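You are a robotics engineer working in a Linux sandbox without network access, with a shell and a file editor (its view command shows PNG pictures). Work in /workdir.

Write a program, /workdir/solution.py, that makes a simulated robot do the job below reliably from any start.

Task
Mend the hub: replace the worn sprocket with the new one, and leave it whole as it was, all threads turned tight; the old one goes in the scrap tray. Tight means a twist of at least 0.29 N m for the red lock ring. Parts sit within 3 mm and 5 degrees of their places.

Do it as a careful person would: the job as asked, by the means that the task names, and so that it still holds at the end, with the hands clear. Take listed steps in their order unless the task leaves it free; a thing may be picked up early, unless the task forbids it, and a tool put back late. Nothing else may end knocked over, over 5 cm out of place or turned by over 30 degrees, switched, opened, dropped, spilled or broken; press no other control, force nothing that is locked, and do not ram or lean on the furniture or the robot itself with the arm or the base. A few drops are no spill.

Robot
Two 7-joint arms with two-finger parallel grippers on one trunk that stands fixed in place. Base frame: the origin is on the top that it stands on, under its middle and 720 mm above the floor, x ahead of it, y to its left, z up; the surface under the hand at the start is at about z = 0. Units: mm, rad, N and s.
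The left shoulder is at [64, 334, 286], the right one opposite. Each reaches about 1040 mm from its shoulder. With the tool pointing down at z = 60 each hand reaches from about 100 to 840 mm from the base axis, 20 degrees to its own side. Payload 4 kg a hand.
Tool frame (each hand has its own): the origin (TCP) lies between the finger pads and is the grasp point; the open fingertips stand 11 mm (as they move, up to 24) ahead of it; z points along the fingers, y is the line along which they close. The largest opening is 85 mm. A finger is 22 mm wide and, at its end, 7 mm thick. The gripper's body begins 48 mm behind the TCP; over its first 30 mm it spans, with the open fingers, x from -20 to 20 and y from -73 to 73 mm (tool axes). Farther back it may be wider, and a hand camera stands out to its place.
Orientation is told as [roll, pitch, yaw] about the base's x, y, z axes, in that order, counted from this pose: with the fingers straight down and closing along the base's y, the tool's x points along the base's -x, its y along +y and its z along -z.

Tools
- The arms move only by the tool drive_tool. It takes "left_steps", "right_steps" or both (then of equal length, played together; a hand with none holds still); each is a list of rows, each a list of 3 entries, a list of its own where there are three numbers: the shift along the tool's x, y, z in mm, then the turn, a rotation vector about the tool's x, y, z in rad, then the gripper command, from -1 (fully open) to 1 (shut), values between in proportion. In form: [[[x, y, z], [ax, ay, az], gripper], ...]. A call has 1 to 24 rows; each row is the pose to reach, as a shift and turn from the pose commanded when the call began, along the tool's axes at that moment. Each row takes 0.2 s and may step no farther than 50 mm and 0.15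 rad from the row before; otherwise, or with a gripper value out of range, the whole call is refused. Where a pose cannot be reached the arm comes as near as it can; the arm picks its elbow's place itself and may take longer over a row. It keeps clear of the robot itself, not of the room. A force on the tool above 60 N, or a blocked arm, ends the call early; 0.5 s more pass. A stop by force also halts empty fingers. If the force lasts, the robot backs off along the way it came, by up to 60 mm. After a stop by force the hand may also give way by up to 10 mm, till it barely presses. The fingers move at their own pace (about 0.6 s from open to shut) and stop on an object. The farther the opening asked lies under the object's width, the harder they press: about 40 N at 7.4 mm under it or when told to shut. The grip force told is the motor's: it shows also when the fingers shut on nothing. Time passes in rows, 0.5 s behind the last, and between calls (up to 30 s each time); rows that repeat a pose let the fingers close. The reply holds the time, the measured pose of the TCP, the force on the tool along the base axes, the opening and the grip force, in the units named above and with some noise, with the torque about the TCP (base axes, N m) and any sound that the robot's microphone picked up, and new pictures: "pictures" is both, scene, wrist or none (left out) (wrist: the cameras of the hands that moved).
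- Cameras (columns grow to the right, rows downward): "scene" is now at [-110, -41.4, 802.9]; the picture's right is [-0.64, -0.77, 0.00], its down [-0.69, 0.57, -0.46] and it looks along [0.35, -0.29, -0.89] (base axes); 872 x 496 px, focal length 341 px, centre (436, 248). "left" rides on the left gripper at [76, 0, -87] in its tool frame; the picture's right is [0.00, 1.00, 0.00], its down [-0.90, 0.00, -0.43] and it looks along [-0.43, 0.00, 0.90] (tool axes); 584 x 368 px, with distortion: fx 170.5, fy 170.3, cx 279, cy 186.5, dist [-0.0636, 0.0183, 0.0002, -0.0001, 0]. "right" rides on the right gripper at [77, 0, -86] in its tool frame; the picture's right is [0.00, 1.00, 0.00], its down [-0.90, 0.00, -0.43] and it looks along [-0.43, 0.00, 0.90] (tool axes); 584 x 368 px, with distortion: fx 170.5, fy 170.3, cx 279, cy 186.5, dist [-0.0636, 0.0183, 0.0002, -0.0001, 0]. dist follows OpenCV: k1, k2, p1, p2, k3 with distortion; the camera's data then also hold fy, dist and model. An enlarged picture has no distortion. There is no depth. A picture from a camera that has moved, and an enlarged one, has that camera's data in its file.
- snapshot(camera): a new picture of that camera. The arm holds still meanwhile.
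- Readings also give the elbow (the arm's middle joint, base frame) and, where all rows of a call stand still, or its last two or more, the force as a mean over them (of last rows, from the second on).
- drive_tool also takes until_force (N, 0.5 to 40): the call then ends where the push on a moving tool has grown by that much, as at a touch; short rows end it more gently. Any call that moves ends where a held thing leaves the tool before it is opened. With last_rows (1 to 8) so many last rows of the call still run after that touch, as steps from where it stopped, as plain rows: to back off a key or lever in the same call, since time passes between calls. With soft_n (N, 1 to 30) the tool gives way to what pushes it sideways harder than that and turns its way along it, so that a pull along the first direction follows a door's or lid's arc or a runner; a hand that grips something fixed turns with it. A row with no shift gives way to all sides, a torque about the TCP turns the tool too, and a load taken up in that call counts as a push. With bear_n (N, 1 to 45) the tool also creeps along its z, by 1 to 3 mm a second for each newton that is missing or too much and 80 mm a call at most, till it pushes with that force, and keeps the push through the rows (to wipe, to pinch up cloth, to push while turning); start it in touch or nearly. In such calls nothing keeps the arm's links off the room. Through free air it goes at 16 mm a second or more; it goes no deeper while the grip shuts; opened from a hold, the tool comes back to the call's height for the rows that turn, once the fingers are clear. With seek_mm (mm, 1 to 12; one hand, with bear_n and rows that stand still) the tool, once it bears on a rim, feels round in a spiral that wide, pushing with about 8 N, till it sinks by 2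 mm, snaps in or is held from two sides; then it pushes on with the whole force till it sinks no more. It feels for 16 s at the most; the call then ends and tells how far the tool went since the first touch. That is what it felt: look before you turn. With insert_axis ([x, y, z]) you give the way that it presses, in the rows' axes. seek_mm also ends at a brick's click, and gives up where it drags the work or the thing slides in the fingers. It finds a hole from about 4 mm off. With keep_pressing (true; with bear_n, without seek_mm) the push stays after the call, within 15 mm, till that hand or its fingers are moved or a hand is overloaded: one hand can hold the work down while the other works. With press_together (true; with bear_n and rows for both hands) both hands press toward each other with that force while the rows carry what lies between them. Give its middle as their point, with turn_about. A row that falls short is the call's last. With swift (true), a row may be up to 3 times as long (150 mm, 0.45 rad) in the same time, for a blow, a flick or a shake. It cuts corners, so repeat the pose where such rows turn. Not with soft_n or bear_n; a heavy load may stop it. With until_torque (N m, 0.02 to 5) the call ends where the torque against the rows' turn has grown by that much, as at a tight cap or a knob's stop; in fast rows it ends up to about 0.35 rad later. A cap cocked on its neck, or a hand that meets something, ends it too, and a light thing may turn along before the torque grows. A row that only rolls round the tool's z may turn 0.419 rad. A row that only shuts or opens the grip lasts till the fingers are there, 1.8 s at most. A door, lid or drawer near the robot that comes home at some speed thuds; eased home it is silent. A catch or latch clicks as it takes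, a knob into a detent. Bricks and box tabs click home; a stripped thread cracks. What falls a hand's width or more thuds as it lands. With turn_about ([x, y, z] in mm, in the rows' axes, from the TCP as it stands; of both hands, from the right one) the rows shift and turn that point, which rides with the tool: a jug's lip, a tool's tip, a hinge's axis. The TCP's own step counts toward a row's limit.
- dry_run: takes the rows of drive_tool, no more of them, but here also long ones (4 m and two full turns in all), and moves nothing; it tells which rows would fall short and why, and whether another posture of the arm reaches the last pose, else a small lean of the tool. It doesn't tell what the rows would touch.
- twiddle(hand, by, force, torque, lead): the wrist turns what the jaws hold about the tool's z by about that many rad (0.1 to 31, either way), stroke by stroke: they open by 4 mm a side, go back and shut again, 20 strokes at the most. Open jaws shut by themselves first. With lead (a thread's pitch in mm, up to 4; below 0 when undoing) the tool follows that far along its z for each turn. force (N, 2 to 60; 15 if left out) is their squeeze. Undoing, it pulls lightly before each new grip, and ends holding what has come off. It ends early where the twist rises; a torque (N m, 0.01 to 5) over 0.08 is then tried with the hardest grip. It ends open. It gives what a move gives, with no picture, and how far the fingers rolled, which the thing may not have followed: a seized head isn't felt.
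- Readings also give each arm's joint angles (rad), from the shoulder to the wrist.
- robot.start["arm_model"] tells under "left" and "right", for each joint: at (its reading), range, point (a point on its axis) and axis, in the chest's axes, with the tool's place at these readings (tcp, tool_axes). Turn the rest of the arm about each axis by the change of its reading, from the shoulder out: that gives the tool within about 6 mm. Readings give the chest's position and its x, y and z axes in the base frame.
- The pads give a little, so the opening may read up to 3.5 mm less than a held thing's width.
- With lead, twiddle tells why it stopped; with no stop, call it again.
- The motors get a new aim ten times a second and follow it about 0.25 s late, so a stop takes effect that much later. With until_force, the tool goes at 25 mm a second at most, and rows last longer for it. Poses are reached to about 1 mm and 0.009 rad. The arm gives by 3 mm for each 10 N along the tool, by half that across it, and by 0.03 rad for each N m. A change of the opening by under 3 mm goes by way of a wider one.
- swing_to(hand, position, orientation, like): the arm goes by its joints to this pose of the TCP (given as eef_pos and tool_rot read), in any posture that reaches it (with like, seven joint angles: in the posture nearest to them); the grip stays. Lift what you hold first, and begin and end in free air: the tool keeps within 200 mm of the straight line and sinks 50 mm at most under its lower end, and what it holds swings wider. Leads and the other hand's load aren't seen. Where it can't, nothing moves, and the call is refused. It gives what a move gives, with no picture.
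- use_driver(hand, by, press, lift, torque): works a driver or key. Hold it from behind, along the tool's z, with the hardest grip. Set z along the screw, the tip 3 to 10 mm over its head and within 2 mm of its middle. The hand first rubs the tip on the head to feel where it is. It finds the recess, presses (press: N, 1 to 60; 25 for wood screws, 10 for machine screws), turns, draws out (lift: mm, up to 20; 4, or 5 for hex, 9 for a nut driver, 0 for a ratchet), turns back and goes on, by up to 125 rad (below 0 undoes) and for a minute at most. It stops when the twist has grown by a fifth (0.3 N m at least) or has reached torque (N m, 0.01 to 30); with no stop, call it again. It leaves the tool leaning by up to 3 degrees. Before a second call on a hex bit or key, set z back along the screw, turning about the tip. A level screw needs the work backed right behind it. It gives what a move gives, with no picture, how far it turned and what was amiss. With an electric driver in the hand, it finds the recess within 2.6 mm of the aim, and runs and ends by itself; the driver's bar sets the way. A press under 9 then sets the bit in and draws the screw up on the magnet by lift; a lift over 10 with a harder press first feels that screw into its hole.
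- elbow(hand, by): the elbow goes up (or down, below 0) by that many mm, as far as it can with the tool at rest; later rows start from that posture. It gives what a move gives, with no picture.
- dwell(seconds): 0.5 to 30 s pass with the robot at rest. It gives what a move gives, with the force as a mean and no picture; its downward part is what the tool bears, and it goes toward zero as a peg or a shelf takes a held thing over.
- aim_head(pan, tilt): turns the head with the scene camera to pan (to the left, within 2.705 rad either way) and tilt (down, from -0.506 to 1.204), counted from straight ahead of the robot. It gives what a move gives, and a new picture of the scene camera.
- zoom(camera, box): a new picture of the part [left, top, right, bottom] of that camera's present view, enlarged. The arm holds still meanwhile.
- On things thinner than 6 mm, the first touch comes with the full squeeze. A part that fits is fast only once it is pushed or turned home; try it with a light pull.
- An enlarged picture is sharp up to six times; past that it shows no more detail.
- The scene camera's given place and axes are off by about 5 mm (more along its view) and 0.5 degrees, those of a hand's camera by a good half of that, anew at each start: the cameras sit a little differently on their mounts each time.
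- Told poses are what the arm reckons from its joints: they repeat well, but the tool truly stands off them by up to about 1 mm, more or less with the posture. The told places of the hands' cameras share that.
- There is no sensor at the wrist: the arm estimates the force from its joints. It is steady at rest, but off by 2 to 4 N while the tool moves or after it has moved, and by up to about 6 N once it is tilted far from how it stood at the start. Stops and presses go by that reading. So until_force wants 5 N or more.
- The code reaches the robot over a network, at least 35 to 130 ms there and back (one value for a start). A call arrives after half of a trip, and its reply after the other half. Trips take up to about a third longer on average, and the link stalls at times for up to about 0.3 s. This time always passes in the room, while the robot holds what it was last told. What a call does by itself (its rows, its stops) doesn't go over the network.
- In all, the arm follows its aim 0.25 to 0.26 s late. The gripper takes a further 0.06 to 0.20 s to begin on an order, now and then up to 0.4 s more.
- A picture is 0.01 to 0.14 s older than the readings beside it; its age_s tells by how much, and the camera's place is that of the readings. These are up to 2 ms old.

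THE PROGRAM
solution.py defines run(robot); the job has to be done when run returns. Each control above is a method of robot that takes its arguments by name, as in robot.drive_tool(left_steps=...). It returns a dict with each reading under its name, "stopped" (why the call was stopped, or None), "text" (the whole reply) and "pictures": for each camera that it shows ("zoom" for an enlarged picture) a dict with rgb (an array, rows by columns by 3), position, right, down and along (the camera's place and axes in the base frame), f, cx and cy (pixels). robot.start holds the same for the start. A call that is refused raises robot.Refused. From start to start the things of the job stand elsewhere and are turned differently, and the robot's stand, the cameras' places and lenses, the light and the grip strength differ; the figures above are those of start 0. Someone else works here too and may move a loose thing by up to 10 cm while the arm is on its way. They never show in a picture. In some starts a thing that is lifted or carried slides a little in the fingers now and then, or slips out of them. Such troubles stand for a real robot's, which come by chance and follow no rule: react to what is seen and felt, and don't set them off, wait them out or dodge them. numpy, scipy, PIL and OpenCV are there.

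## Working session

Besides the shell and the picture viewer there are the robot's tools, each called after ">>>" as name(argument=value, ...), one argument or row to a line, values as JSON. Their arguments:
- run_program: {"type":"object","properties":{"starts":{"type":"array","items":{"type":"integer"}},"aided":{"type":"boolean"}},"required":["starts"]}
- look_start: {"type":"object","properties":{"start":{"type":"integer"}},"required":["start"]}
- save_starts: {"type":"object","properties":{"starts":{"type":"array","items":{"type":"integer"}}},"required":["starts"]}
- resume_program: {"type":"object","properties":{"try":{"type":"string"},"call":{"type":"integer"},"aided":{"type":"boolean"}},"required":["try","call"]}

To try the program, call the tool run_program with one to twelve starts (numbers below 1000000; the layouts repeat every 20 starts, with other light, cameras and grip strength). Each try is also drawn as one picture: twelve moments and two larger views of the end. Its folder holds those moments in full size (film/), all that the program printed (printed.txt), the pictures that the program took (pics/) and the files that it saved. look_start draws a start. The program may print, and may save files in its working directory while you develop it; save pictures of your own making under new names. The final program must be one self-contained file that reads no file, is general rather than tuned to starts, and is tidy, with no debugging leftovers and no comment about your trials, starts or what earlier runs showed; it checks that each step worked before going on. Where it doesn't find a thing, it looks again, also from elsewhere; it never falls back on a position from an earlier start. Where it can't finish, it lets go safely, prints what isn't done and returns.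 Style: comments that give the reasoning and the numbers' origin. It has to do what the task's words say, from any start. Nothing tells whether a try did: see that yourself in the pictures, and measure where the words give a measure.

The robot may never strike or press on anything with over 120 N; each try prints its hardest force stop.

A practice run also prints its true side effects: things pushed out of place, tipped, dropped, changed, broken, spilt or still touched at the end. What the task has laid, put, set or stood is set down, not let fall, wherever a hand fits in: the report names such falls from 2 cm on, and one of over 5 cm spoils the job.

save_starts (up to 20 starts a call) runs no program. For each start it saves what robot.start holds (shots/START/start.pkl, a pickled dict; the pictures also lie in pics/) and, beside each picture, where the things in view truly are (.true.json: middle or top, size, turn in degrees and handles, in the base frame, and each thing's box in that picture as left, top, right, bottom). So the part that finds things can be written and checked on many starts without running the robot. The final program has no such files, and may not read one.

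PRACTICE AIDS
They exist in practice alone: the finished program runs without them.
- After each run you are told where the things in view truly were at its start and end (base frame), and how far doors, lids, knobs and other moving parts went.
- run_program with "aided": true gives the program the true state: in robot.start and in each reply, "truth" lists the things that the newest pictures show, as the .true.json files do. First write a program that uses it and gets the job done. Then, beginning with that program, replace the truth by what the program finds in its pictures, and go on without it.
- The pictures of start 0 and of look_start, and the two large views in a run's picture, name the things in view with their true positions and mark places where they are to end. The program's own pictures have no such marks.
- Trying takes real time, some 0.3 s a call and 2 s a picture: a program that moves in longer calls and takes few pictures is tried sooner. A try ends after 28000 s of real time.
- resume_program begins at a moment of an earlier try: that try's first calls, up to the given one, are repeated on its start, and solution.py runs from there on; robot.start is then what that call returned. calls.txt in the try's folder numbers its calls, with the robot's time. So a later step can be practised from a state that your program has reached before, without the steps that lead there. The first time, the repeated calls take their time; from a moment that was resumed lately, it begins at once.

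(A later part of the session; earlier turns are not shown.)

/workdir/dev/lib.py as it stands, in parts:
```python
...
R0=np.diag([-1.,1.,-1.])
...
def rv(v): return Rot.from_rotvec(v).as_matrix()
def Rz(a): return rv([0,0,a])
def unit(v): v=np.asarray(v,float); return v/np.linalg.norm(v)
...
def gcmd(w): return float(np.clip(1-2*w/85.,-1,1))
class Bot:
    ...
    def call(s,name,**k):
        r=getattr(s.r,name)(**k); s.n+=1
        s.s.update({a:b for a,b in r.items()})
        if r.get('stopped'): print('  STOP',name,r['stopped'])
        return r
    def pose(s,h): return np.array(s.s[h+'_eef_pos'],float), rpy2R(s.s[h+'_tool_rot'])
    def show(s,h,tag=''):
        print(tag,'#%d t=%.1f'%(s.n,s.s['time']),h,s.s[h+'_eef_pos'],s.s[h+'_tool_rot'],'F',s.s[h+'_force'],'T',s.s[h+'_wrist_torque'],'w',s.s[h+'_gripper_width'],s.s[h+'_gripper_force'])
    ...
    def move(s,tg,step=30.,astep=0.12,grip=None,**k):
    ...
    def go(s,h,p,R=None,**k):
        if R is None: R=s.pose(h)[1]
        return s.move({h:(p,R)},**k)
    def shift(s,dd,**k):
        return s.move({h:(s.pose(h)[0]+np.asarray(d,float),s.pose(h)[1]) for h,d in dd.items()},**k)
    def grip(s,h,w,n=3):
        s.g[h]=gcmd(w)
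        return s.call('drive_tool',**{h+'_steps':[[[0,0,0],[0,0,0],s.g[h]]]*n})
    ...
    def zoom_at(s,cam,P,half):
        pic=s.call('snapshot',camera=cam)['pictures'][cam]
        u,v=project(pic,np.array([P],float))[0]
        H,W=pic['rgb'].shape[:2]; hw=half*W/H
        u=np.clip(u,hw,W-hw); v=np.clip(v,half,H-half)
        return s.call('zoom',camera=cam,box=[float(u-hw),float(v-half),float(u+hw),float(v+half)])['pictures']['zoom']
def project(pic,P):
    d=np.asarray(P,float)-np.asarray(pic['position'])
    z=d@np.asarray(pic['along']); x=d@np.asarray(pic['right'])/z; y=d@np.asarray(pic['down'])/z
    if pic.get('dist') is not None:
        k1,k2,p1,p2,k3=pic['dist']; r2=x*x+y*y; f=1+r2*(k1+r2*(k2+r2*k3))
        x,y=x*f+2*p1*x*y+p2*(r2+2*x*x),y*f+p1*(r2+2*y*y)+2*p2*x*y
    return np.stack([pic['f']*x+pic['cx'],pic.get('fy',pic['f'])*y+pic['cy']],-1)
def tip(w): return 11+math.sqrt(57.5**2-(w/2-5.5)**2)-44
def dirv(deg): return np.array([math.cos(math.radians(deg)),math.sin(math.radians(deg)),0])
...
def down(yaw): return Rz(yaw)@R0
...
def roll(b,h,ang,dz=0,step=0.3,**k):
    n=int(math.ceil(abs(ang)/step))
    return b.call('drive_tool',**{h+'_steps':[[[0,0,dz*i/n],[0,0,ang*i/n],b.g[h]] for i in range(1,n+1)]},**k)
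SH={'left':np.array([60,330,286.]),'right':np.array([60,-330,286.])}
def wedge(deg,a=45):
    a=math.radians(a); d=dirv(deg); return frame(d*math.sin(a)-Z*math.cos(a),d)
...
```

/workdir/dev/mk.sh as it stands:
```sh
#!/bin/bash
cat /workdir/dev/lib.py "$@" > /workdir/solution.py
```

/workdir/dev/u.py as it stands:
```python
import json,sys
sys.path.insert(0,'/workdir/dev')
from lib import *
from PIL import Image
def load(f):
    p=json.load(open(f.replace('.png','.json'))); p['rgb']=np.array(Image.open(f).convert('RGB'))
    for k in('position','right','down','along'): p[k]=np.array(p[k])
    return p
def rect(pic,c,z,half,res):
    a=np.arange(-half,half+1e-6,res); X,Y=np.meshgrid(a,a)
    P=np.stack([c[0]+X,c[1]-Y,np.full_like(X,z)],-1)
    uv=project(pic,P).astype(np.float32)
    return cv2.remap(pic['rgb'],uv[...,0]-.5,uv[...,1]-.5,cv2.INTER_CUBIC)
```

View /tmp/a.png

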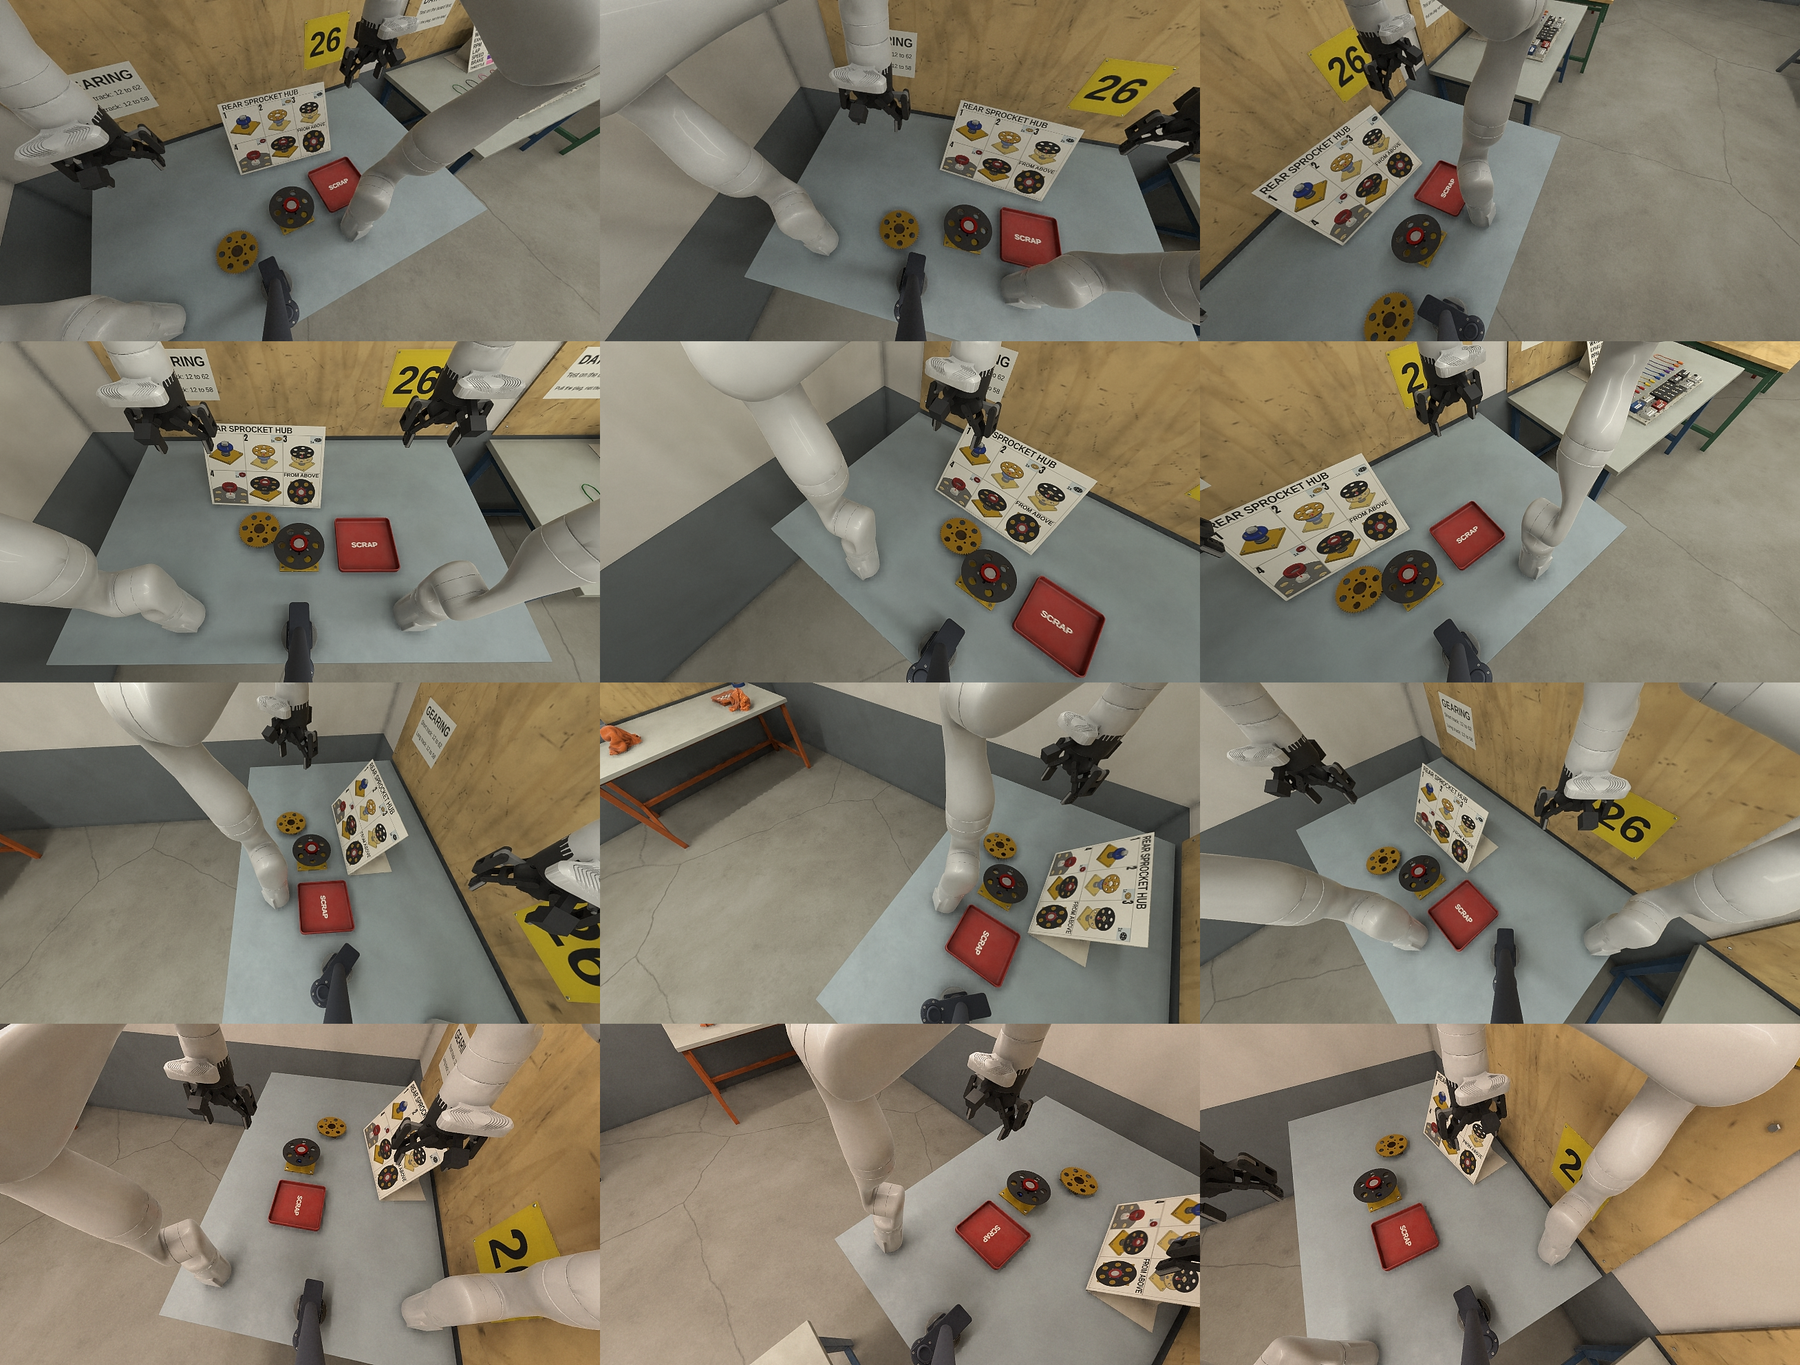

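```bash
cd /workdir/dev; cat > k0.py <<'EOF'
from u import *
import pickle
s=pickle.load(open('../shots/0/start.pkl','rb'))
for h in('left','right'):
    m=s['arm_model'][h]
    P=np.array(m['point']+[m['tcp']])+s['chest position']; A=np.array(m['axis']); T=np.array(m['tool_axes']).T
    for j in range(6,-1,-1):
        Q=rv(-unit(A[j])*m['at'][j]); P[j+1:]=(P[j+1:]-P[j])@Q.T+P[j]; A[j+1:]=A[j+1:]@Q.T; T=Q@T
    print(P,A,T)
EOF
python3 k0.py; head -4 ../runs/005_start15/calls.txt
python3 -c "
from u import *
p=load('../runs/003_start15/pics/013_left.png')
im=cv2.resize(p['rgb'][40:330,0:260],None,fx=3,fy=3,interpolation=cv2.INTER_CUBIC)
def dr(P,c):
    for u,v in project(p,np.array(P,float)): cv2.circle(im,(int(u*3),int((v-40)*3)),3,c,-1)
for z in (0,50,100): dr([[60*np.cos(t),60*np.sin(t),z] for t in np.arange(0,6.3,.2)],(255,0,0))
dr([[-110,0,z] for z in range(0,400,25)],(0,255,0))
Image.fromarray(im).save('/tmp/a.png')"
```

```text
[[  59.9   329.9   157.5 ]
 [  59.95  335.28  285.8 ]
 [  59.89  341.6   496.15]
 [  59.89  335.26  706.6 ]
 [  59.91  328.91  914.98]
 [  59.85  328.73 1020.89]
 [  59.78  328.62 1188.39]
 [  59.74  328.69 1330.39]] [[ 0.  0. -1.]
 [-0.  1.  0.]
 [ 0. -0.  1.]
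 [-0.  1. -0.]
 [-0. -0.  1.]
 [-0.  1. -0.]
 [ 0.  0.  1.]] [[-1.  0.  0.]
 [-0. -1.  0.]
 [ 0.  0.  1.]]
[[  59.9  -330.1   157.5 ]
 [  59.91 -335.51  285.8 ]
 [  59.84 -341.88  496.21]
 [  59.84 -335.42  706.54]
 [  59.81 -329.06  914.98]
 [  59.85 -328.88 1021.  ]
 [  59.95 -328.69 1188.4 ]
 [  60.   -328.69 1330.5 ]] [[ 0.  0.  1.]
 [ 0.  1.  0.]
 [-0. -0. -1.]
 [ 0.  1. -0.]
 [-0. -0. -1.]
 [ 0.  1. -0.]
 [-0. -0. -1.]] [[-1. -0.  0.]
 [ 0. -1.  0.]
 [ 0.  0.  1.]]
1 4.9 s drive_tool
2 7.9 s drive_tool
3 16.1 s swing_to
4 17.2 s drive_tool
```

View /tmp/a.png

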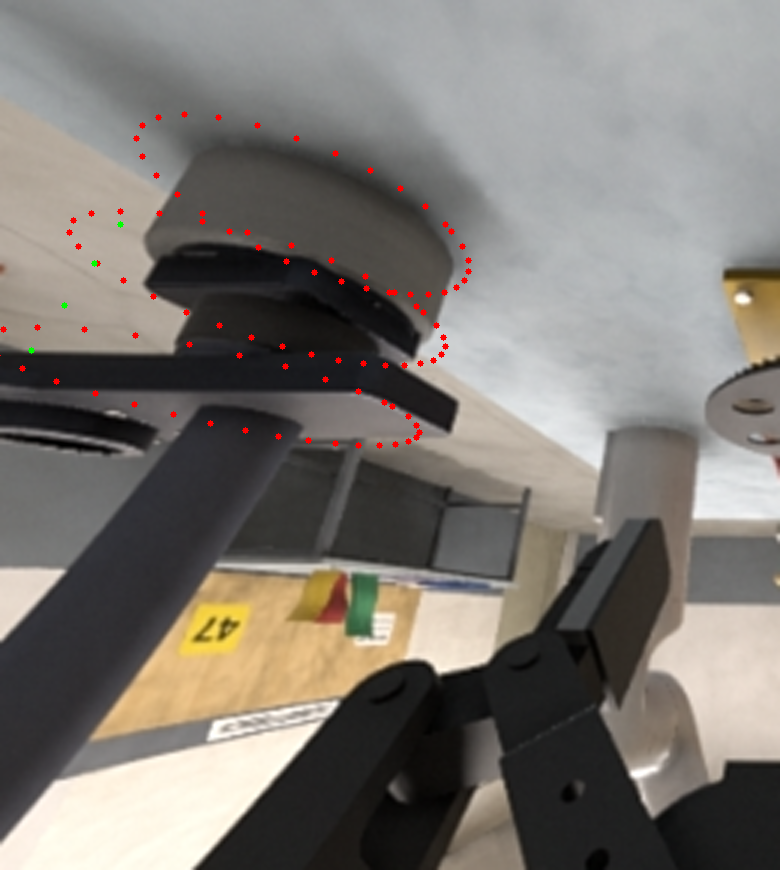

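```bash
cd /workdir/dev; cat > k1.py <<'EOF'
from u import *
import pickle,itertools
L1,L2,L3=420.8,314.3,309.5
SG={'left':np.array([-1,1,1,1,1,1,1.]),'right':np.array([1,1,-1,1,-1,1,-1.])}
LIM=np.array([3.05,2.2,3.05,2.53,3.05,2.04,3.05])
def rot(ax,a):
    return Rot.from_rotvec(np.outer(a,np.eye(3)[ax])).as_matrix()
def fk(h,q):
    a=q*SG[h]
    A=rot(2,a[:,0])@rot(1,a[:,1]); E=SH[h]+L1*A[:,:,2]
    A=A@rot(2,a[:,2])@rot(1,a[:,3]); W=E+L2*A[:,:,2]
    A=A@rot(2,a[:,4])@rot(1,a[:,5])@rot(2,a[:,6]+np.pi)
    return E,W,W+L3*A[:,:,2],A
def ik(h,p,R,a3,flip):
    w=p-L3*R[:,:,2]-SH[h]
    c=((w*w).sum(1)-L1**2-L2**2)/(2*L1*L2); a4=np.arccos(np.clip(c,-1,1))
    vx,vy,vz=L2*np.sin(a4)*np.cos(a3),L2*np.sin(a4)*np.sin(a3),L1+L2*np.cos(a4)
    x=np.sqrt(np.maximum(w[:,0]**2+w[:,1]**2-vy**2,0))
    a1=np.arctan2(w[:,1],w[:,0])-np.arctan2(vy,x); a2=np.arctan2(x,w[:,2])-np.arctan2(vx,vz)
    a3=a3+0*a1
    A=rot(2,a1)@rot(1,a2)@rot(2,a3)@rot(1,a4)
    M=A.transpose(0,2,1)@R@Rz(np.pi)
    a5=np.arctan2(flip*M[:,1,2],flip*M[:,0,2]); a6=flip*np.arccos(np.clip(M[:,2,2],-1,1)); a7=np.arctan2(flip*M[:,2,1],-flip*M[:,2,0])
    q=np.stack([a1,a2,a3,a4,a5,a6,a7],1)*SG[h]
    return np.unwrap((q+np.pi)%(2*np.pi)-np.pi,axis=0)
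HAND=np.array([[0,50,-55,23],[0,-50,-55,23],[0,0,-85,38],[0,0,-125,42],[0,0,-170,47],[0,0,-215,47],[0,0,-260,50],[76,0,-95,25],[50,25,-155,30],[50,-25,-155,30]],float)
def balls(h,q):
    E,W,p,R=fk(h,q); t=np.linspace(0,1,6)[None,:,None]
    c=np.concatenate([p[:,None]+HAND[:,:3]@R.transpose(0,2,1),W[:,None]+t*(E-W)[:,None],E[:,None]+t[:,1:]*(SH[h]-E)[:,None]],1)
    return c,np.r_[HAND[:,3],[52]*11]
def clear(h,q,W):
    c,r=balls(h,q); out={}
    for n,(x,y,rad,top) in W['posts'].items():
        d=np.hypot(np.maximum(np.hypot(c[...,0]-x,c[...,1]-y)-rad,0),np.maximum(c[...,2]-top,0))-r
        if n==h: d=d[:,:11]
        out[n]=d.min()
    C,yaw=W['leaf']; l=(c-C)@Rz(yaw)
    d=np.hypot(np.hypot(np.maximum(abs(l[...,0])-210,0),np.maximum(-l[...,1]-97,0)+np.maximum(l[...,1]-250,0)),np.maximum(c[...,2]-270,0))-r
    out['leaf']=d.min()
    oc,orad=W['other'][h]
    out['arm']=(np.linalg.norm(c[:,:,None]-oc,axis=-1)-r[:,None]-orad).min()
    m=np.linspace([0,0,90],[-130,0,780],12)
    out['mast']=(np.linalg.norm(c[:,:,None]-m,axis=-1)-r[:,None]-35).min()
    k=min(out,key=out.get); return out[k],k
def margin(q):
    return min((LIM-abs(q)).min(),q[:,3].min()-0.2,abs(q[:,5]).min())
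def wp(C,deg,z,tilt=45):
    R=wedge(deg,tilt); return np.array([C[0],C[1],z])-dirv(deg)*26-R[:,2]*16+R[:,0]*11,R
def best(h,poses,W):
    p=np.array([a for a,b in poses]); R=np.array([b for a,b in poses]); res=[]
    for a3 in (0,.5,-.5,1,-1):
        for f in (1,-1):
            q=ik(h,p,R,a3,f); m=margin(q)
            if m<0.05: continue
            c,k=clear(h,q,W); res.append((min(m/0.3,c/40,1)-0.05*abs(a3),round(m,2),round(c),k,a3,f))
    return max(res) if res else (-9,)
def world(i):
    s=pickle.load(open(f'../shots/{i}/start.pkl','rb'))
    T={t['name']:t for t in json.load(open(f'../shots/{i}/pics/000_scene.true.json'))['things'] if 'centre' in t}
    lf=T.get('leaflet',{'centre':[600,-280,0],'yaw':180})
    W={'leaf':(np.array(lf['centre']),math.radians(lf['yaw'])),'other':{},'posts':{'left':(60,330,55,286),'right':(60,-330,55,286),'foot':(0,0,70,95)}}
    for h,o in(('left','right'),('right','left')):
        v=np.array(s[o+'_eef_pos'])-SH[o]; v[2]=0; p=SH[o]+unit(v)*260; p[2]=480
        c,r=balls(o,ik(o,p[None],R0[None],0,1)); W['other'][h]=(c[0],r)
    return T,W
if __name__=='__main__':
  for i in range(20):
    T,W=world(i); H=np.array(T['red lock ring']['centre']); N=np.array(T['new sprocket']['centre']); Y=np.array(T['scrap tray']['centre'])
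    hy=T['red lock ring']['yaw']; ny=T['new sprocket']['yaw']
    print(i,H[:2],N[:2])
    for h in SH:
        o=[]
        v=max(best(h,[(np.array([H[0],H[1],z]),down(y)) for z in (93,150)],W) for y in (0,1.5,3,-1.5))
        for nm,C,y0,z0,z1 in(('hub',H,hy,55,110),('new',N,ny,18,110),('tray',Y,0,5,110)):
            W['posts'].pop('hub',0)
            if nm!='hub': W['posts']['hub']=(H[0],H[1],45,85)
            ok=[]
            for k in range(6):
                d=(y0+60*k+180)%360-180; b=best(h,[wp(C,d,z0),wp(C,d,z1)],W)
                if b[0]>0.3: ok.append('%d(%.1f)'%(d,b[0]))
            o.append(nm+' '+' '.join(ok))
        W['posts'].pop('hub',0)
        print('   ',h[0],'vert %.1f'%v[0],' | '.join(o))
EOF
python3 k1.py
```

```text
0 [ 260. -100.] [184.  47.]
    l vert 1.0 hub -150(1.0) | new -129(0.6) 51(0.3) 171(0.5) | tray -120(1.0) -60(1.0)
    r vert 0.9 hub -90(0.9) 150(0.9) -150(1.0) | new -129(0.7) 171(0.5) | tray 120(1.0) -120(1.0)
1 [600. 140.] [789. 250.]
    l vert 1.0 hub -120(1.0) -60(1.0) 0(1.0) 60(1.0) | new -38(1.0) 22(0.7) | tray 60(1.0) 120(0.6) -180(0.6) -120(1.0)
    r vert -9.0 hub 0(1.0) 60(1.0) 120(0.3) | new 22(0.7) | tray 0(1.0) 60(0.5) 120(0.6) -60(1.0)
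2 [ 210. -150.] [190.  85.]
    l vert 1.0 hub -90(0.3) -150(0.4) | new 103(0.9) 163(1.0) -137(0.8) | tray -120(1.0) -60(0.6)
    r vert 0.2 hub -90(1.0) 150(0.6) -150(0.3) | new -17(0.7) 163(1.0) -137(0.5) | tray 60(0.3) 120(1.0) -120(1.0)
3 [210.  50.] [341. 149.]
    l vert 1.0 hub 90(1.0) 150(1.0) | new 117(0.6) -123(0.8) | tray 0(1.0) -180(0.3) -120(1.0) -60(0.6)
    r vert 1.0 hub -90(0.6) -30(1.0) 150(1.0) | new 117(0.6) | tray 120(0.7) -180(0.3) -120(1.0) -60(1.0)
4 [260.   0.] [347. 142.]
    l vert 1.0 hub 30(1.0) 90(1.0) | new -93(0.7) 27(0.4) 87(0.4) | tray -60(1.0)
    r vert 1.0 hub -90(1.0) -30(1.0) | new 27(0.4) 87(0.4) | tray 120(1.0) -180(1.0) -60(1.0)
5 [290. 346.] [374. 547.]
    l vert -9.0 hub -135(1.0) -75(0.7) | new -156(0.7) -96(1.0) -36(1.0) 84(0.5) | tray 120(0.9)
    r vert -9.0 hub 45(1.0) | new 84(0.4) | tray 0(0.8) 120(1.0)
6 [600. 140.] [842.  31.]
    l vert 1.0 hub -120(1.0) -60(1.0) 0(1.0) 60(1.0) | new -76(0.3) -16(1.0) | tray 60(1.0) 120(0.9) -180(0.6) -120(1.0)
    r vert -9.0 hub 0(1.0) 60(1.0) 120(0.8) | new -16(1.0) | tray 0(1.0) 60(0.5) 120(1.0) -60(1.0)
7 [500.  90.] [729. 106.]
    l vert 1.0 hub -120(1.0) -60(0.8) 0(0.7) | new -80(1.0) -20(1.0) | tray 60(1.0) -180(0.6) -120(1.0)
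    r vert 1.0 hub -60(0.9) 0(1.0) | new -20(1.0) | tray -180(0.6)
8 [ 260. -100.] [182.  92.]
    l vert 1.0 hub -150(1.0) | new 65(0.7) 125(0.6) -175(1.0) | tray -120(1.0) -60(1.0)
    r vert 0.9 hub -90(1.0) 150(0.5) -150(1.0) | new 125(0.6) -175(1.0) | tray 120(1.0) -120(1.0)
9 [550.  90.] [692. 169.]
    l vert 1.0 hub -120(1.0) -60(1.0) 0(1.0) | new -84(1.0) -24(0.4) | tray 0(0.3) 60(1.0) -180(0.6) -120(1.0)
    r vert 1.0 hub 0(1.0) | new -24(0.4) | tray 0(0.7) -180(0.6) -60(1.0)
10 [550. 140.] [801. 177.]
    l vert 1.0 hub -120(1.0) -60(1.0) 0(0.7) 60(0.7) | new -32(1.0) 28(1.0) | tray 60(1.0) -180(0.6) -120(1.0)
    r vert 1.0 hub 0(1.0) 60(0.7) | new 28(0.9) | tray 0(1.0) -180(0.6) -60(0.7)
11 [600.  90.] [773.  43.]
    l vert 1.0 hub -120(1.0) -60(1.0) 0(1.0) 60(1.0) | new -91(0.7) 29(0.7) | tray 0(0.4) 60(1.0) -180(0.6) -120(1.0)
    r vert 1.0 hub 0(1.0) 60(1.0) | new 29(0.7) | tray 0(1.0) -180(0.6) -60(1.0)
12 [ 210. -150.] [162.  81.]
    l vert 1.0 hub -90(0.3) | new 136(1.0) -164(1.0) | tray -120(0.7) -60(0.6)
    r vert 0.2 hub -90(1.0) | new 136(1.0) -164(1.0) | tray 60(0.3) 120(1.0) -120(0.7)
13 [550. 140.] [778.  76.]
    l vert 1.0 hub -120(1.0) -60(1.0) 0(0.7) | new -32(1.0) | tray 60(1.0) -180(0.6) -120(1.0)
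    r vert 1.0 hub 0(1.0) | new  | tray 0(1.0) -180(0.6) -60(0.7)
14 [ 260. -100.] [325.  97.]
    l vert 1.0 hub  | new 56(0.6) 116(0.3) -124(1.0) | tray -120(0.9) -60(1.0)
    r vert 0.9 hub -90(1.0) | new -64(0.9) -4(1.0) 116(0.4) | tray 120(1.0) -120(0.9)
15 [ 260. -100.] [332. 159.]
    l vert 1.0 hub  | new 43(1.0) 103(1.0) -137(1.0) | tray -120(0.8) -60(1.0)
    r vert 0.9 hub -90(1.0) | new 43(1.0) 103(1.0) | tray 120(1.0) -120(0.8)
16 [600.  90.] [802. -28.]
    l vert 1.0 hub -120(1.0) -60(1.0) 0(1.0) | new -76(1.0) -16(1.0) | tray 0(0.4) 60(1.0) -180(0.6) -120(1.0)
    r vert 1.0 hub 0(1.0) 120(0.4) | new -16(1.0) | tray 0(1.0) -180(0.6) -60(1.0)
17 [600. 140.] [744. 194.]
    l vert 1.0 hub -120(1.0) -60(1.0) 0(1.0) 60(1.0) | new -88(1.0) | tray 60(1.0) 120(0.6) -180(0.6) -120(1.0)
    r vert -9.0 hub 0(1.0) 60(1.0) 120(0.9) | new  | tray 0(1.0) 60(0.5) 120(0.6) -60(1.0)
18 [210. -50.] [147. 125.]
    l vert 1.0 hub 30(1.0) 90(0.6) -150(0.5) | new 77(0.4) 137(0.6) -163(1.0) | tray -120(1.0) -60(1.0)
    r vert 1.0 hub -90(1.0) -150(0.5) | new 137(0.6) -163(1.0) | tray 120(1.0) -120(1.0) -60(0.3)
19 [ 260. -100.] [340. 144.]
    l vert 1.0 hub  | new 64(1.0) -176(1.0) -116(1.0) | tray -120(1.0) -60(1.0)
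    r vert 0.9 hub -90(1.0) | new -56(0.6) 4(1.0) 64(0.7) | tray 120(1.0) -120(1.0)
```

```bash
cd /workdir/dev; python3 - <<'EOF'
s=open('k1.py').read()
a=s.index('L1,L2'); b=s.index('HAND=')
open('kin.py','w').write(s[a:b])
EOF
cat > e6.py <<'EOF'
import builtins
LOG=open('log.txt','w')
def print(*a): builtins.print(*a,file=LOG,flush=True)
def tr(b,name,tag=''):
    r=b.call('snapshot',camera='left')
    for t in r['truth']:
        if t['name']==name and 'centre' in t:
            print('    ',tag,name,t['centre'],t['yaw'],t['tilt']); return t
    print('    ',tag,name,'not seen')
def wp(C,deg,z,r,w):
    R=wedge(deg); return np.array([C[0],C[1],z])-dirv(deg)*r-R[:,2]*tip(w)+R[:,0]*11,R
def run(robot):
    b=Bot(robot); h='left'
    T={t['name']:t for t in robot.start['truth'] if 'centre' in t}
    H=np.array(T['red lock ring']['centre']); H[2]=0; Y=np.array(T['scrap tray']['centre'])
    tg={}
    for k in SH:
        p,R=b.pose(k); v=p-SH[k]; v[2]=0
        q=SH[k]+unit(v)*260; q[2]=480; tg[k]=(q,R)
    b.move(tg,step=50)
    b.call('snapshot',camera='scene')
    def swing(p,R,a3=0):
        q=ik(h,p[None],R[None],a3,1)[0]; t=b.s['time']; q0=np.array(b.s[h+'_joint angles'])
        b.swing(h,p,R,like=q.tolist()); print('swing',q0,q,b.s[h+'_joint angles'],b.s['time']-t)
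    def exact(p,R,**k):
        for i in range(3):
            b.go(h,p,R,**k)
            if np.linalg.norm(b.pose(h)[0]-p)<0.4: break
    q=ik(h,(H+Z*93)[None],down(0)[None],0,1)[0]; y0=q[6]
    y0=-y0 if abs(ik(h,(H+Z*93)[None],down(-y0)[None],0,1)[0][6])<.1 else y0
    swing(H+Z*200,down(y0))
    b.zoom_at(h,H+Z*71,75)
    S=4.4
    b.g[h]=gcmd(70); roll(b,h,S/2,step=.4); b.zoom_at(h,H+Z*71,75)
    z=93.5
    for s in range(8):
        exact(H+Z*z,down(y0-S/2)); b.grip(h,48,2); b.show(h,'gripped')
        if s==0:
            for i in range(4): roll(b,h,-0.03,step=0.015); b.show(h,'break')
        roll(b,h,-S+(0.12 if s==0 else 0),-1.5*S/6.283,step=.4); z+=1.5*S/6.283; b.show(h); print(b.s[h+'_joint angles'])
        if s>=4:
            z0=b.pose(h)[0][2]
            b.call('drive_tool',left_steps=[[[0,0,-1.5],[0,0,0],b.g[h]],[[0,0,-3],[0,0,0],b.g[h]]]); b.show(h,'pull')
            if b.pose(h)[0][2]>z0+1.5: break
            b.call('drive_tool',left_steps=[[[0,0,3],[0,0,0],b.g[h]]])
        b.grip(h,66,1); roll(b,h,S,step=.41)
    b.shift({h:[0,0,30]},step=8); t=tr(b,'red lock ring','off'); b.zoom_at(h,H+Z*100,70)
    dz=b.pose(h)[0][2]-t['centre'][2]
    roll(b,h,S/2,step=.4)
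    RP=H+[-170,170,0]
    b.go(h,RP+Z*130,down(y0)); b.go(h,RP+Z*(8+dz+8),down(y0)); b.go(h,RP+Z*(8+dz-4),down(y0),step=2,until_force=6); b.show(h,'ring down')
    b.grip(h,80,1); b.shift({h:[0,0,150]},step=50); tr(b,'red lock ring')
    def pick(name,C,deg,top,r,w0,w1,hd):
        b.g[h]=gcmd(w0)
        exact(*wp(C,deg,top+25,r,w0)); b.zoom_at(h,np.r_[C[:2],top],100)
        exact(*wp(C,deg,top-hd,r,w1),step=8); b.show(h,'in')
        b.grip(h,0,2); b.show(h,'shut'); b.zoom_at(h,np.r_[C[:2],top],110)
        p,R=wp(C,deg,112,r,w1); b.go(h,p,R,step=4); b.show(h,'up'); tr(b,name,'up'); b.zoom_at(h,np.r_[C[:2],117],110)
    def place(name,C,deg,top,r,w0,w1,hd,hub=False):
        b.go(h,*wp(C,deg,112,r,w1),step=20,astep=.07); b.show(h,'over'); tr(b,name,'over')
        if hub:
            exact(*wp(C,deg,top+28,r,w1),step=6); b.zoom_at(h,np.r_[C[:2],90],60); tr(b,name,'hover')
        else: b.go(h,*wp(C,deg,top+10,r,w1),step=15)
        b.go(h,*wp(C,deg,top-hd+0.5,r,w1),step=2,until_force=6); b.show(h,'down'); tr(b,name,'down')
        b.grip(h,w0,1); b.go(h,*wp(C,deg,top+40,r,w0),step=15); tr(b,name,'left'); b.zoom_at(h,np.r_[C[:2],top],100)
        b.go(h,*wp(C,deg,130,r,w0),step=50)
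    G=(28,82,74.5,5.5); K=(25.8,77,70.5,5.)
    swing(*wp(H,-60,140,28,82))
    GP=H+[30,215,0]
    pick('black chain guard',H,-60,71,*G); place('black chain guard',GP,-40,9,*G)
    b.go(h,*wp(H,-60,130,26,77),step=50)
    pick('worn sprocket',H,-60,62,*K); place('worn sprocket',Y,-120,9,*K)
    b.go(h,*wp(H,-60,130,26,77),step=50); b.zoom_at(h,H+Z*70,45)
    b.go(h,*wp(H-dirv(-60)*60,-60,80,26,77),step=50); b.zoom_at(h,H+Z*70,55)
    b.go(h,*wp(H,-60,130,26,77),step=50)
    t=tr(b,'new sprocket') or T['new sprocket']; N=np.array(t['centre']); d=(t['yaw']+70)%60-70
    b.go(h,*wp(N,d,130,26,77),step=50); t=tr(b,'new sprocket'); N=np.array(t['centre']); d=(t['yaw']+70)%60-70
    pick('new sprocket',N,d,23,*K); place('new sprocket',H,-60,62,*K,hub=True)
    b.go(h,*wp(GP,-40,130,26,77),step=50); t=tr(b,'black chain guard'); d=(t['yaw']+70)%60-70
    pick('black chain guard',np.array(t['centre']),d,9,*G); place('black chain guard',H,-60,71,*G,hub=True)
    b.g[h]=gcmd(80); swing(RP+Z*150,down(y0)); t=tr(b,'red lock ring'); RP=np.array(t['centre']); RP[2]=0
    exact(RP+Z*70,down(y0)); b.zoom_at(h,RP+Z*16,50)
    exact(RP+Z*22.5,down(y0)); b.grip(h,48,2); b.show(h,'ring'); b.zoom_at(h,RP+Z*16,60)
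    b.go(h,RP+Z*135,down(y0)); b.go(h,H+Z*135,down(y0)); roll(b,h,-S/2,step=.4); exact(H+Z*125,down(y0+S/2)); b.zoom_at(h,H+Z*90,80); tr(b,'red lock ring')
    exact(H+Z*109,down(y0+S/2),step=8)
    b.go(h,H+Z*92,down(y0+S/2),step=2,until_force=6); b.show(h,'on thread'); tr(b,'red lock ring')
    z=b.pose(h)[0][2]
    for s in range(9):
        r=roll(b,h,S,1.5*S/6.283,step=.3,until_torque=0.3); b.show(h,'in'); tr(b,'red lock ring')
        if r['stopped']: break
        z-=1.5*S/6.283
        b.grip(h,66,1); roll(b,h,-S,step=.41); exact(H+Z*z,down(y0+S/2)); b.grip(h,52.5,2); b.show(h,'gripped')
    b.call('dwell',seconds=1); b.show(h,'dwell')
    b.grip(h,66,1); b.call('dwell',seconds=1); b.show(h,'open'); roll(b,h,-0.5); b.grip(h,0,2); b.call('dwell',seconds=1); b.show(h,'regrip')
    for i in range(12):
        roll(b,h,0.01); b.show(h,'tighten'); tr(b,'red lock ring')
        if b.s[h+'_wrist_torque'][2]>0.8: break
    b.grip(h,80,1); b.shift({h:[0,0,100]})
EOF
./mk.sh kin.py e6.py
```

```text
(no output)
```

>>> run_program(
  starts=[1,6,7,10,11,16],
  aided=true,
)

```text
start 1: the program ran to its end; ended at 375 s after 299 calls; force stops 0; side effects: none; picture: runs/009_start1/film.png
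truly, at the start (base frame, mm): new sprocket middle [789.0, 250.0, 21.0], turned -158.0 degrees; black chain guard middle [600.0, 140.0, 67.0], turned 180.0 degrees; red lock ring middle [600.0, 140.0, 79.0], turned 180.0 degrees; worn sprocket middle [600.0, 140.0, 60.0], turned 180.0 degrees; scrap tray top [370.0, 110.0, 4.0], turned 180.0 degrees; scrap tray middle [370.0, 110.0, 13.0], turned 180.0 degrees; leaflet middle [564.0, -268.0, 133.0], turned -169.0 degrees
truly, at the end (base frame, mm): new sprocket middle [600.0, 140.0, 60.0], turned -180.0 degrees; black chain guard middle [600.0, 140.0, 67.0], turned -180.0 degrees; red lock ring middle [600.0, 140.0, 79.0], turned -135.0 degrees; worn sprocket middle [370.0, 111.0, 6.0], turned 120.0 degrees; scrap tray top [370.0, 110.0, 4.0], turned 180.0 degrees; sprocket rest middle [789.0, 250.0, 10.0], turned -158.0 degrees; scrap tray middle [370.0, 110.0, 13.0], turned 180.0 degrees; leaflet middle [564.0, -268.0, 133.0], turned -169.0 degrees

start 6: the program ran to its end; ended at 366 s after 297 calls; force stops 0; side effects: none; picture: runs/009_start6/film.png
truly, at the start (base frame, mm): new sprocket middle [842.0, 31.0, 21.0], turned 164.0 degrees; black chain guard middle [600.0, 140.0, 67.0], turned -180.0 degrees; red lock ring middle [600.0, 140.0, 79.0], turned -180.0 degrees; worn sprocket middle [600.0, 140.0, 60.0], turned -180.0 degrees; scrap tray top [370.0, 110.0, 4.0], turned -180.0 degrees; scrap tray middle [370.0, 110.0, 13.0], turned -180.0 degrees; leaflet middle [680.0, -265.0, 133.0], turned -169.0 degrees
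truly, at the end (base frame, mm): new sprocket middle [600.0, 140.0, 60.0], turned 120.0 degrees; black chain guard middle [600.0, 140.0, 67.0], turned 180.0 degrees; red lock ring middle [600.0, 140.0, 79.0], turned -125.0 degrees; worn sprocket middle [370.0, 110.0, 6.0], turned 120.0 degrees; scrap tray top [370.0, 110.0, 4.0], turned 180.0 degrees; scrap tray middle [370.0, 110.0, 13.0], turned 180.0 degrees; sprocket rest middle [842.0, 31.0, 10.0], turned 164.0 degrees; leaflet middle [680.0, -265.0, 133.0], turned -169.0 degrees

start 7: the program ran to its end; ended at 341 s after 297 calls; force stops 0; side effects: none; picture: runs/009_start7/film.png
truly, at the start (base frame, mm): new sprocket middle [729.0, 106.0, 21.0], turned 160.0 degrees; black chain guard middle [500.0, 90.0, 67.0], turned 180.0 degrees; red lock ring middle [500.0, 90.0, 79.0], turned 180.0 degrees; worn sprocket middle [500.0, 90.0, 60.0], turned 180.0 degrees; scrap tray top [270.0, 60.0, 4.0], turned 180.0 degrees; leaflet middle [548.0, -189.0, 133.0], turned -169.0 degrees; scrap tray middle [270.0, 60.0, 13.0], turned 180.0 degrees
truly, at the end (base frame, mm): new sprocket middle [500.0, 90.0, 60.0], turned 120.0 degrees; black chain guard middle [500.0, 90.0, 67.0], turned 180.0 degrees; red lock ring middle [500.0, 90.0, 79.0], turned -134.0 degrees; worn sprocket middle [270.0, 61.0, 6.0], turned 120.0 degrees; scrap tray top [270.0, 60.0, 4.0], turned 180.0 degrees; sprocket rest middle [729.0, 106.0, 10.0], turned 160.0 degrees; leaflet middle [548.0, -189.0, 133.0], turned -169.0 degrees; scrap tray middle [270.0, 60.0, 13.0], turned 180.0 degrees

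start 10: the program ran to its end; ended at 375 s after 298 calls; force stops 0; side effects: none; picture: runs/009_start10/film.png
truly, at the start (base frame, mm): new sprocket middle [801.0, 177.0, 21.0], turned 148.0 degrees; black chain guard middle [550.0, 140.0, 67.0], turned 180.0 degrees; red lock ring middle [550.0, 140.0, 79.0], turned 180.0 degrees; worn sprocket middle [550.0, 140.0, 60.0], turned 180.0 degrees; scrap tray top [320.0, 110.0, 4.0], turned 180.0 degrees; leaflet middle [677.0, -246.0, 133.0], turned 161.0 degrees; scrap tray middle [320.0, 110.0, 13.0], turned 180.0 degrees
truly, at the end (base frame, mm): new sprocket middle [550.0, 140.0, 60.0], turned 120.0 degrees; black chain guard middle [550.0, 140.0, 67.0], turned 180.0 degrees; red lock ring middle [550.0, 140.0, 79.0], turned -127.0 degrees; worn sprocket middle [320.0, 110.0, 6.0], turned 120.0 degrees; scrap tray top [320.0, 110.0, 4.0], turned 180.0 degrees; scrap tray middle [320.0, 110.0, 13.0], turned 180.0 degrees; sprocket rest middle [800.0, 177.0, 10.0], turned 148.0 degrees; leaflet middle [677.0, -246.0, 133.0], turned 161.0 degrees

start 11: the program ran to its end; ended at 311 s after 257 calls; force stops 0; side effects: none; picture: runs/009_start11/film.png
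truly, at the start (base frame, mm): new sprocket middle [773.0, 43.0, 21.0], turned -151.0 degrees; black chain guard middle [600.0, 90.0, 67.0], turned 180.0 degrees; red lock ring middle [600.0, 90.0, 79.0], turned 180.0 degrees; worn sprocket middle [600.0, 90.0, 60.0], turned 180.0 degrees; scrap tray top [370.0, 60.0, 4.0], turned 180.0 degrees; scrap tray middle [370.0, 60.0, 13.0], turned 180.0 degrees; leaflet middle [556.0, -303.0, 133.0], turned -172.0 degrees
truly, at the end (base frame, mm): new sprocket middle [600.0, 90.0, 60.0], turned 180.0 degrees; black chain guard middle [600.0, 90.0, 67.0], turned -180.0 degrees; red lock ring middle [600.0, 90.0, 84.0], turned -104.0 degrees; worn sprocket middle [370.0, 60.0, 6.0], turned 120.0 degrees; scrap tray top [370.0, 60.0, 4.0], turned 180.0 degrees; sprocket rest middle [773.0, 43.0, 10.0], turned -151.0 degrees; scrap tray middle [370.0, 60.0, 13.0], turned 180.0 degrees; leaflet middle [556.0, -303.0, 133.0], turned -172.0 degrees

start 16: the program ran to its end; ended at 433 s after 341 calls; force stops 8, the hardest at 88 N; side effects: none; picture: runs/009_start16/film.png
truly, at the start (base frame, mm): new sprocket middle [802.0, -28.0, 21.0], turned 164.0 degrees; black chain guard middle [600.0, 90.0, 67.0], turned 180.0 degrees; red lock ring middle [600.0, 90.0, 79.0], turned 180.0 degrees; worn sprocket middle [600.0, 90.0, 60.0], turned 180.0 degrees; scrap tray top [370.0, 60.0, 4.0], turned 180.0 degrees; scrap tray middle [370.0, 60.0, 13.0], turned 180.0 degrees; leaflet middle [704.0, -285.0, 133.0], turned 173.0 degrees
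truly, at the end (base frame, mm): new sprocket middle [649.0, -41.0, 39.0], turned 154.0 degrees; black chain guard middle [600.0, 90.0, 67.0], turned -180.0 degrees; red lock ring middle [600.0, 90.0, 79.0], turned 137.0 degrees; worn sprocket middle [600.0, 90.0, 60.0], turned -180.0 degrees; scrap tray top [370.0, 60.0, 4.0], turned 180.0 degrees; sprocket rest middle [802.0, -28.0, 10.0], turned 164.0 degrees; scrap tray middle [370.0, 60.0, 12.0], turned 180.0 degrees; leaflet middle [704.0, -285.0, 133.0], turned 173.0 degrees
```

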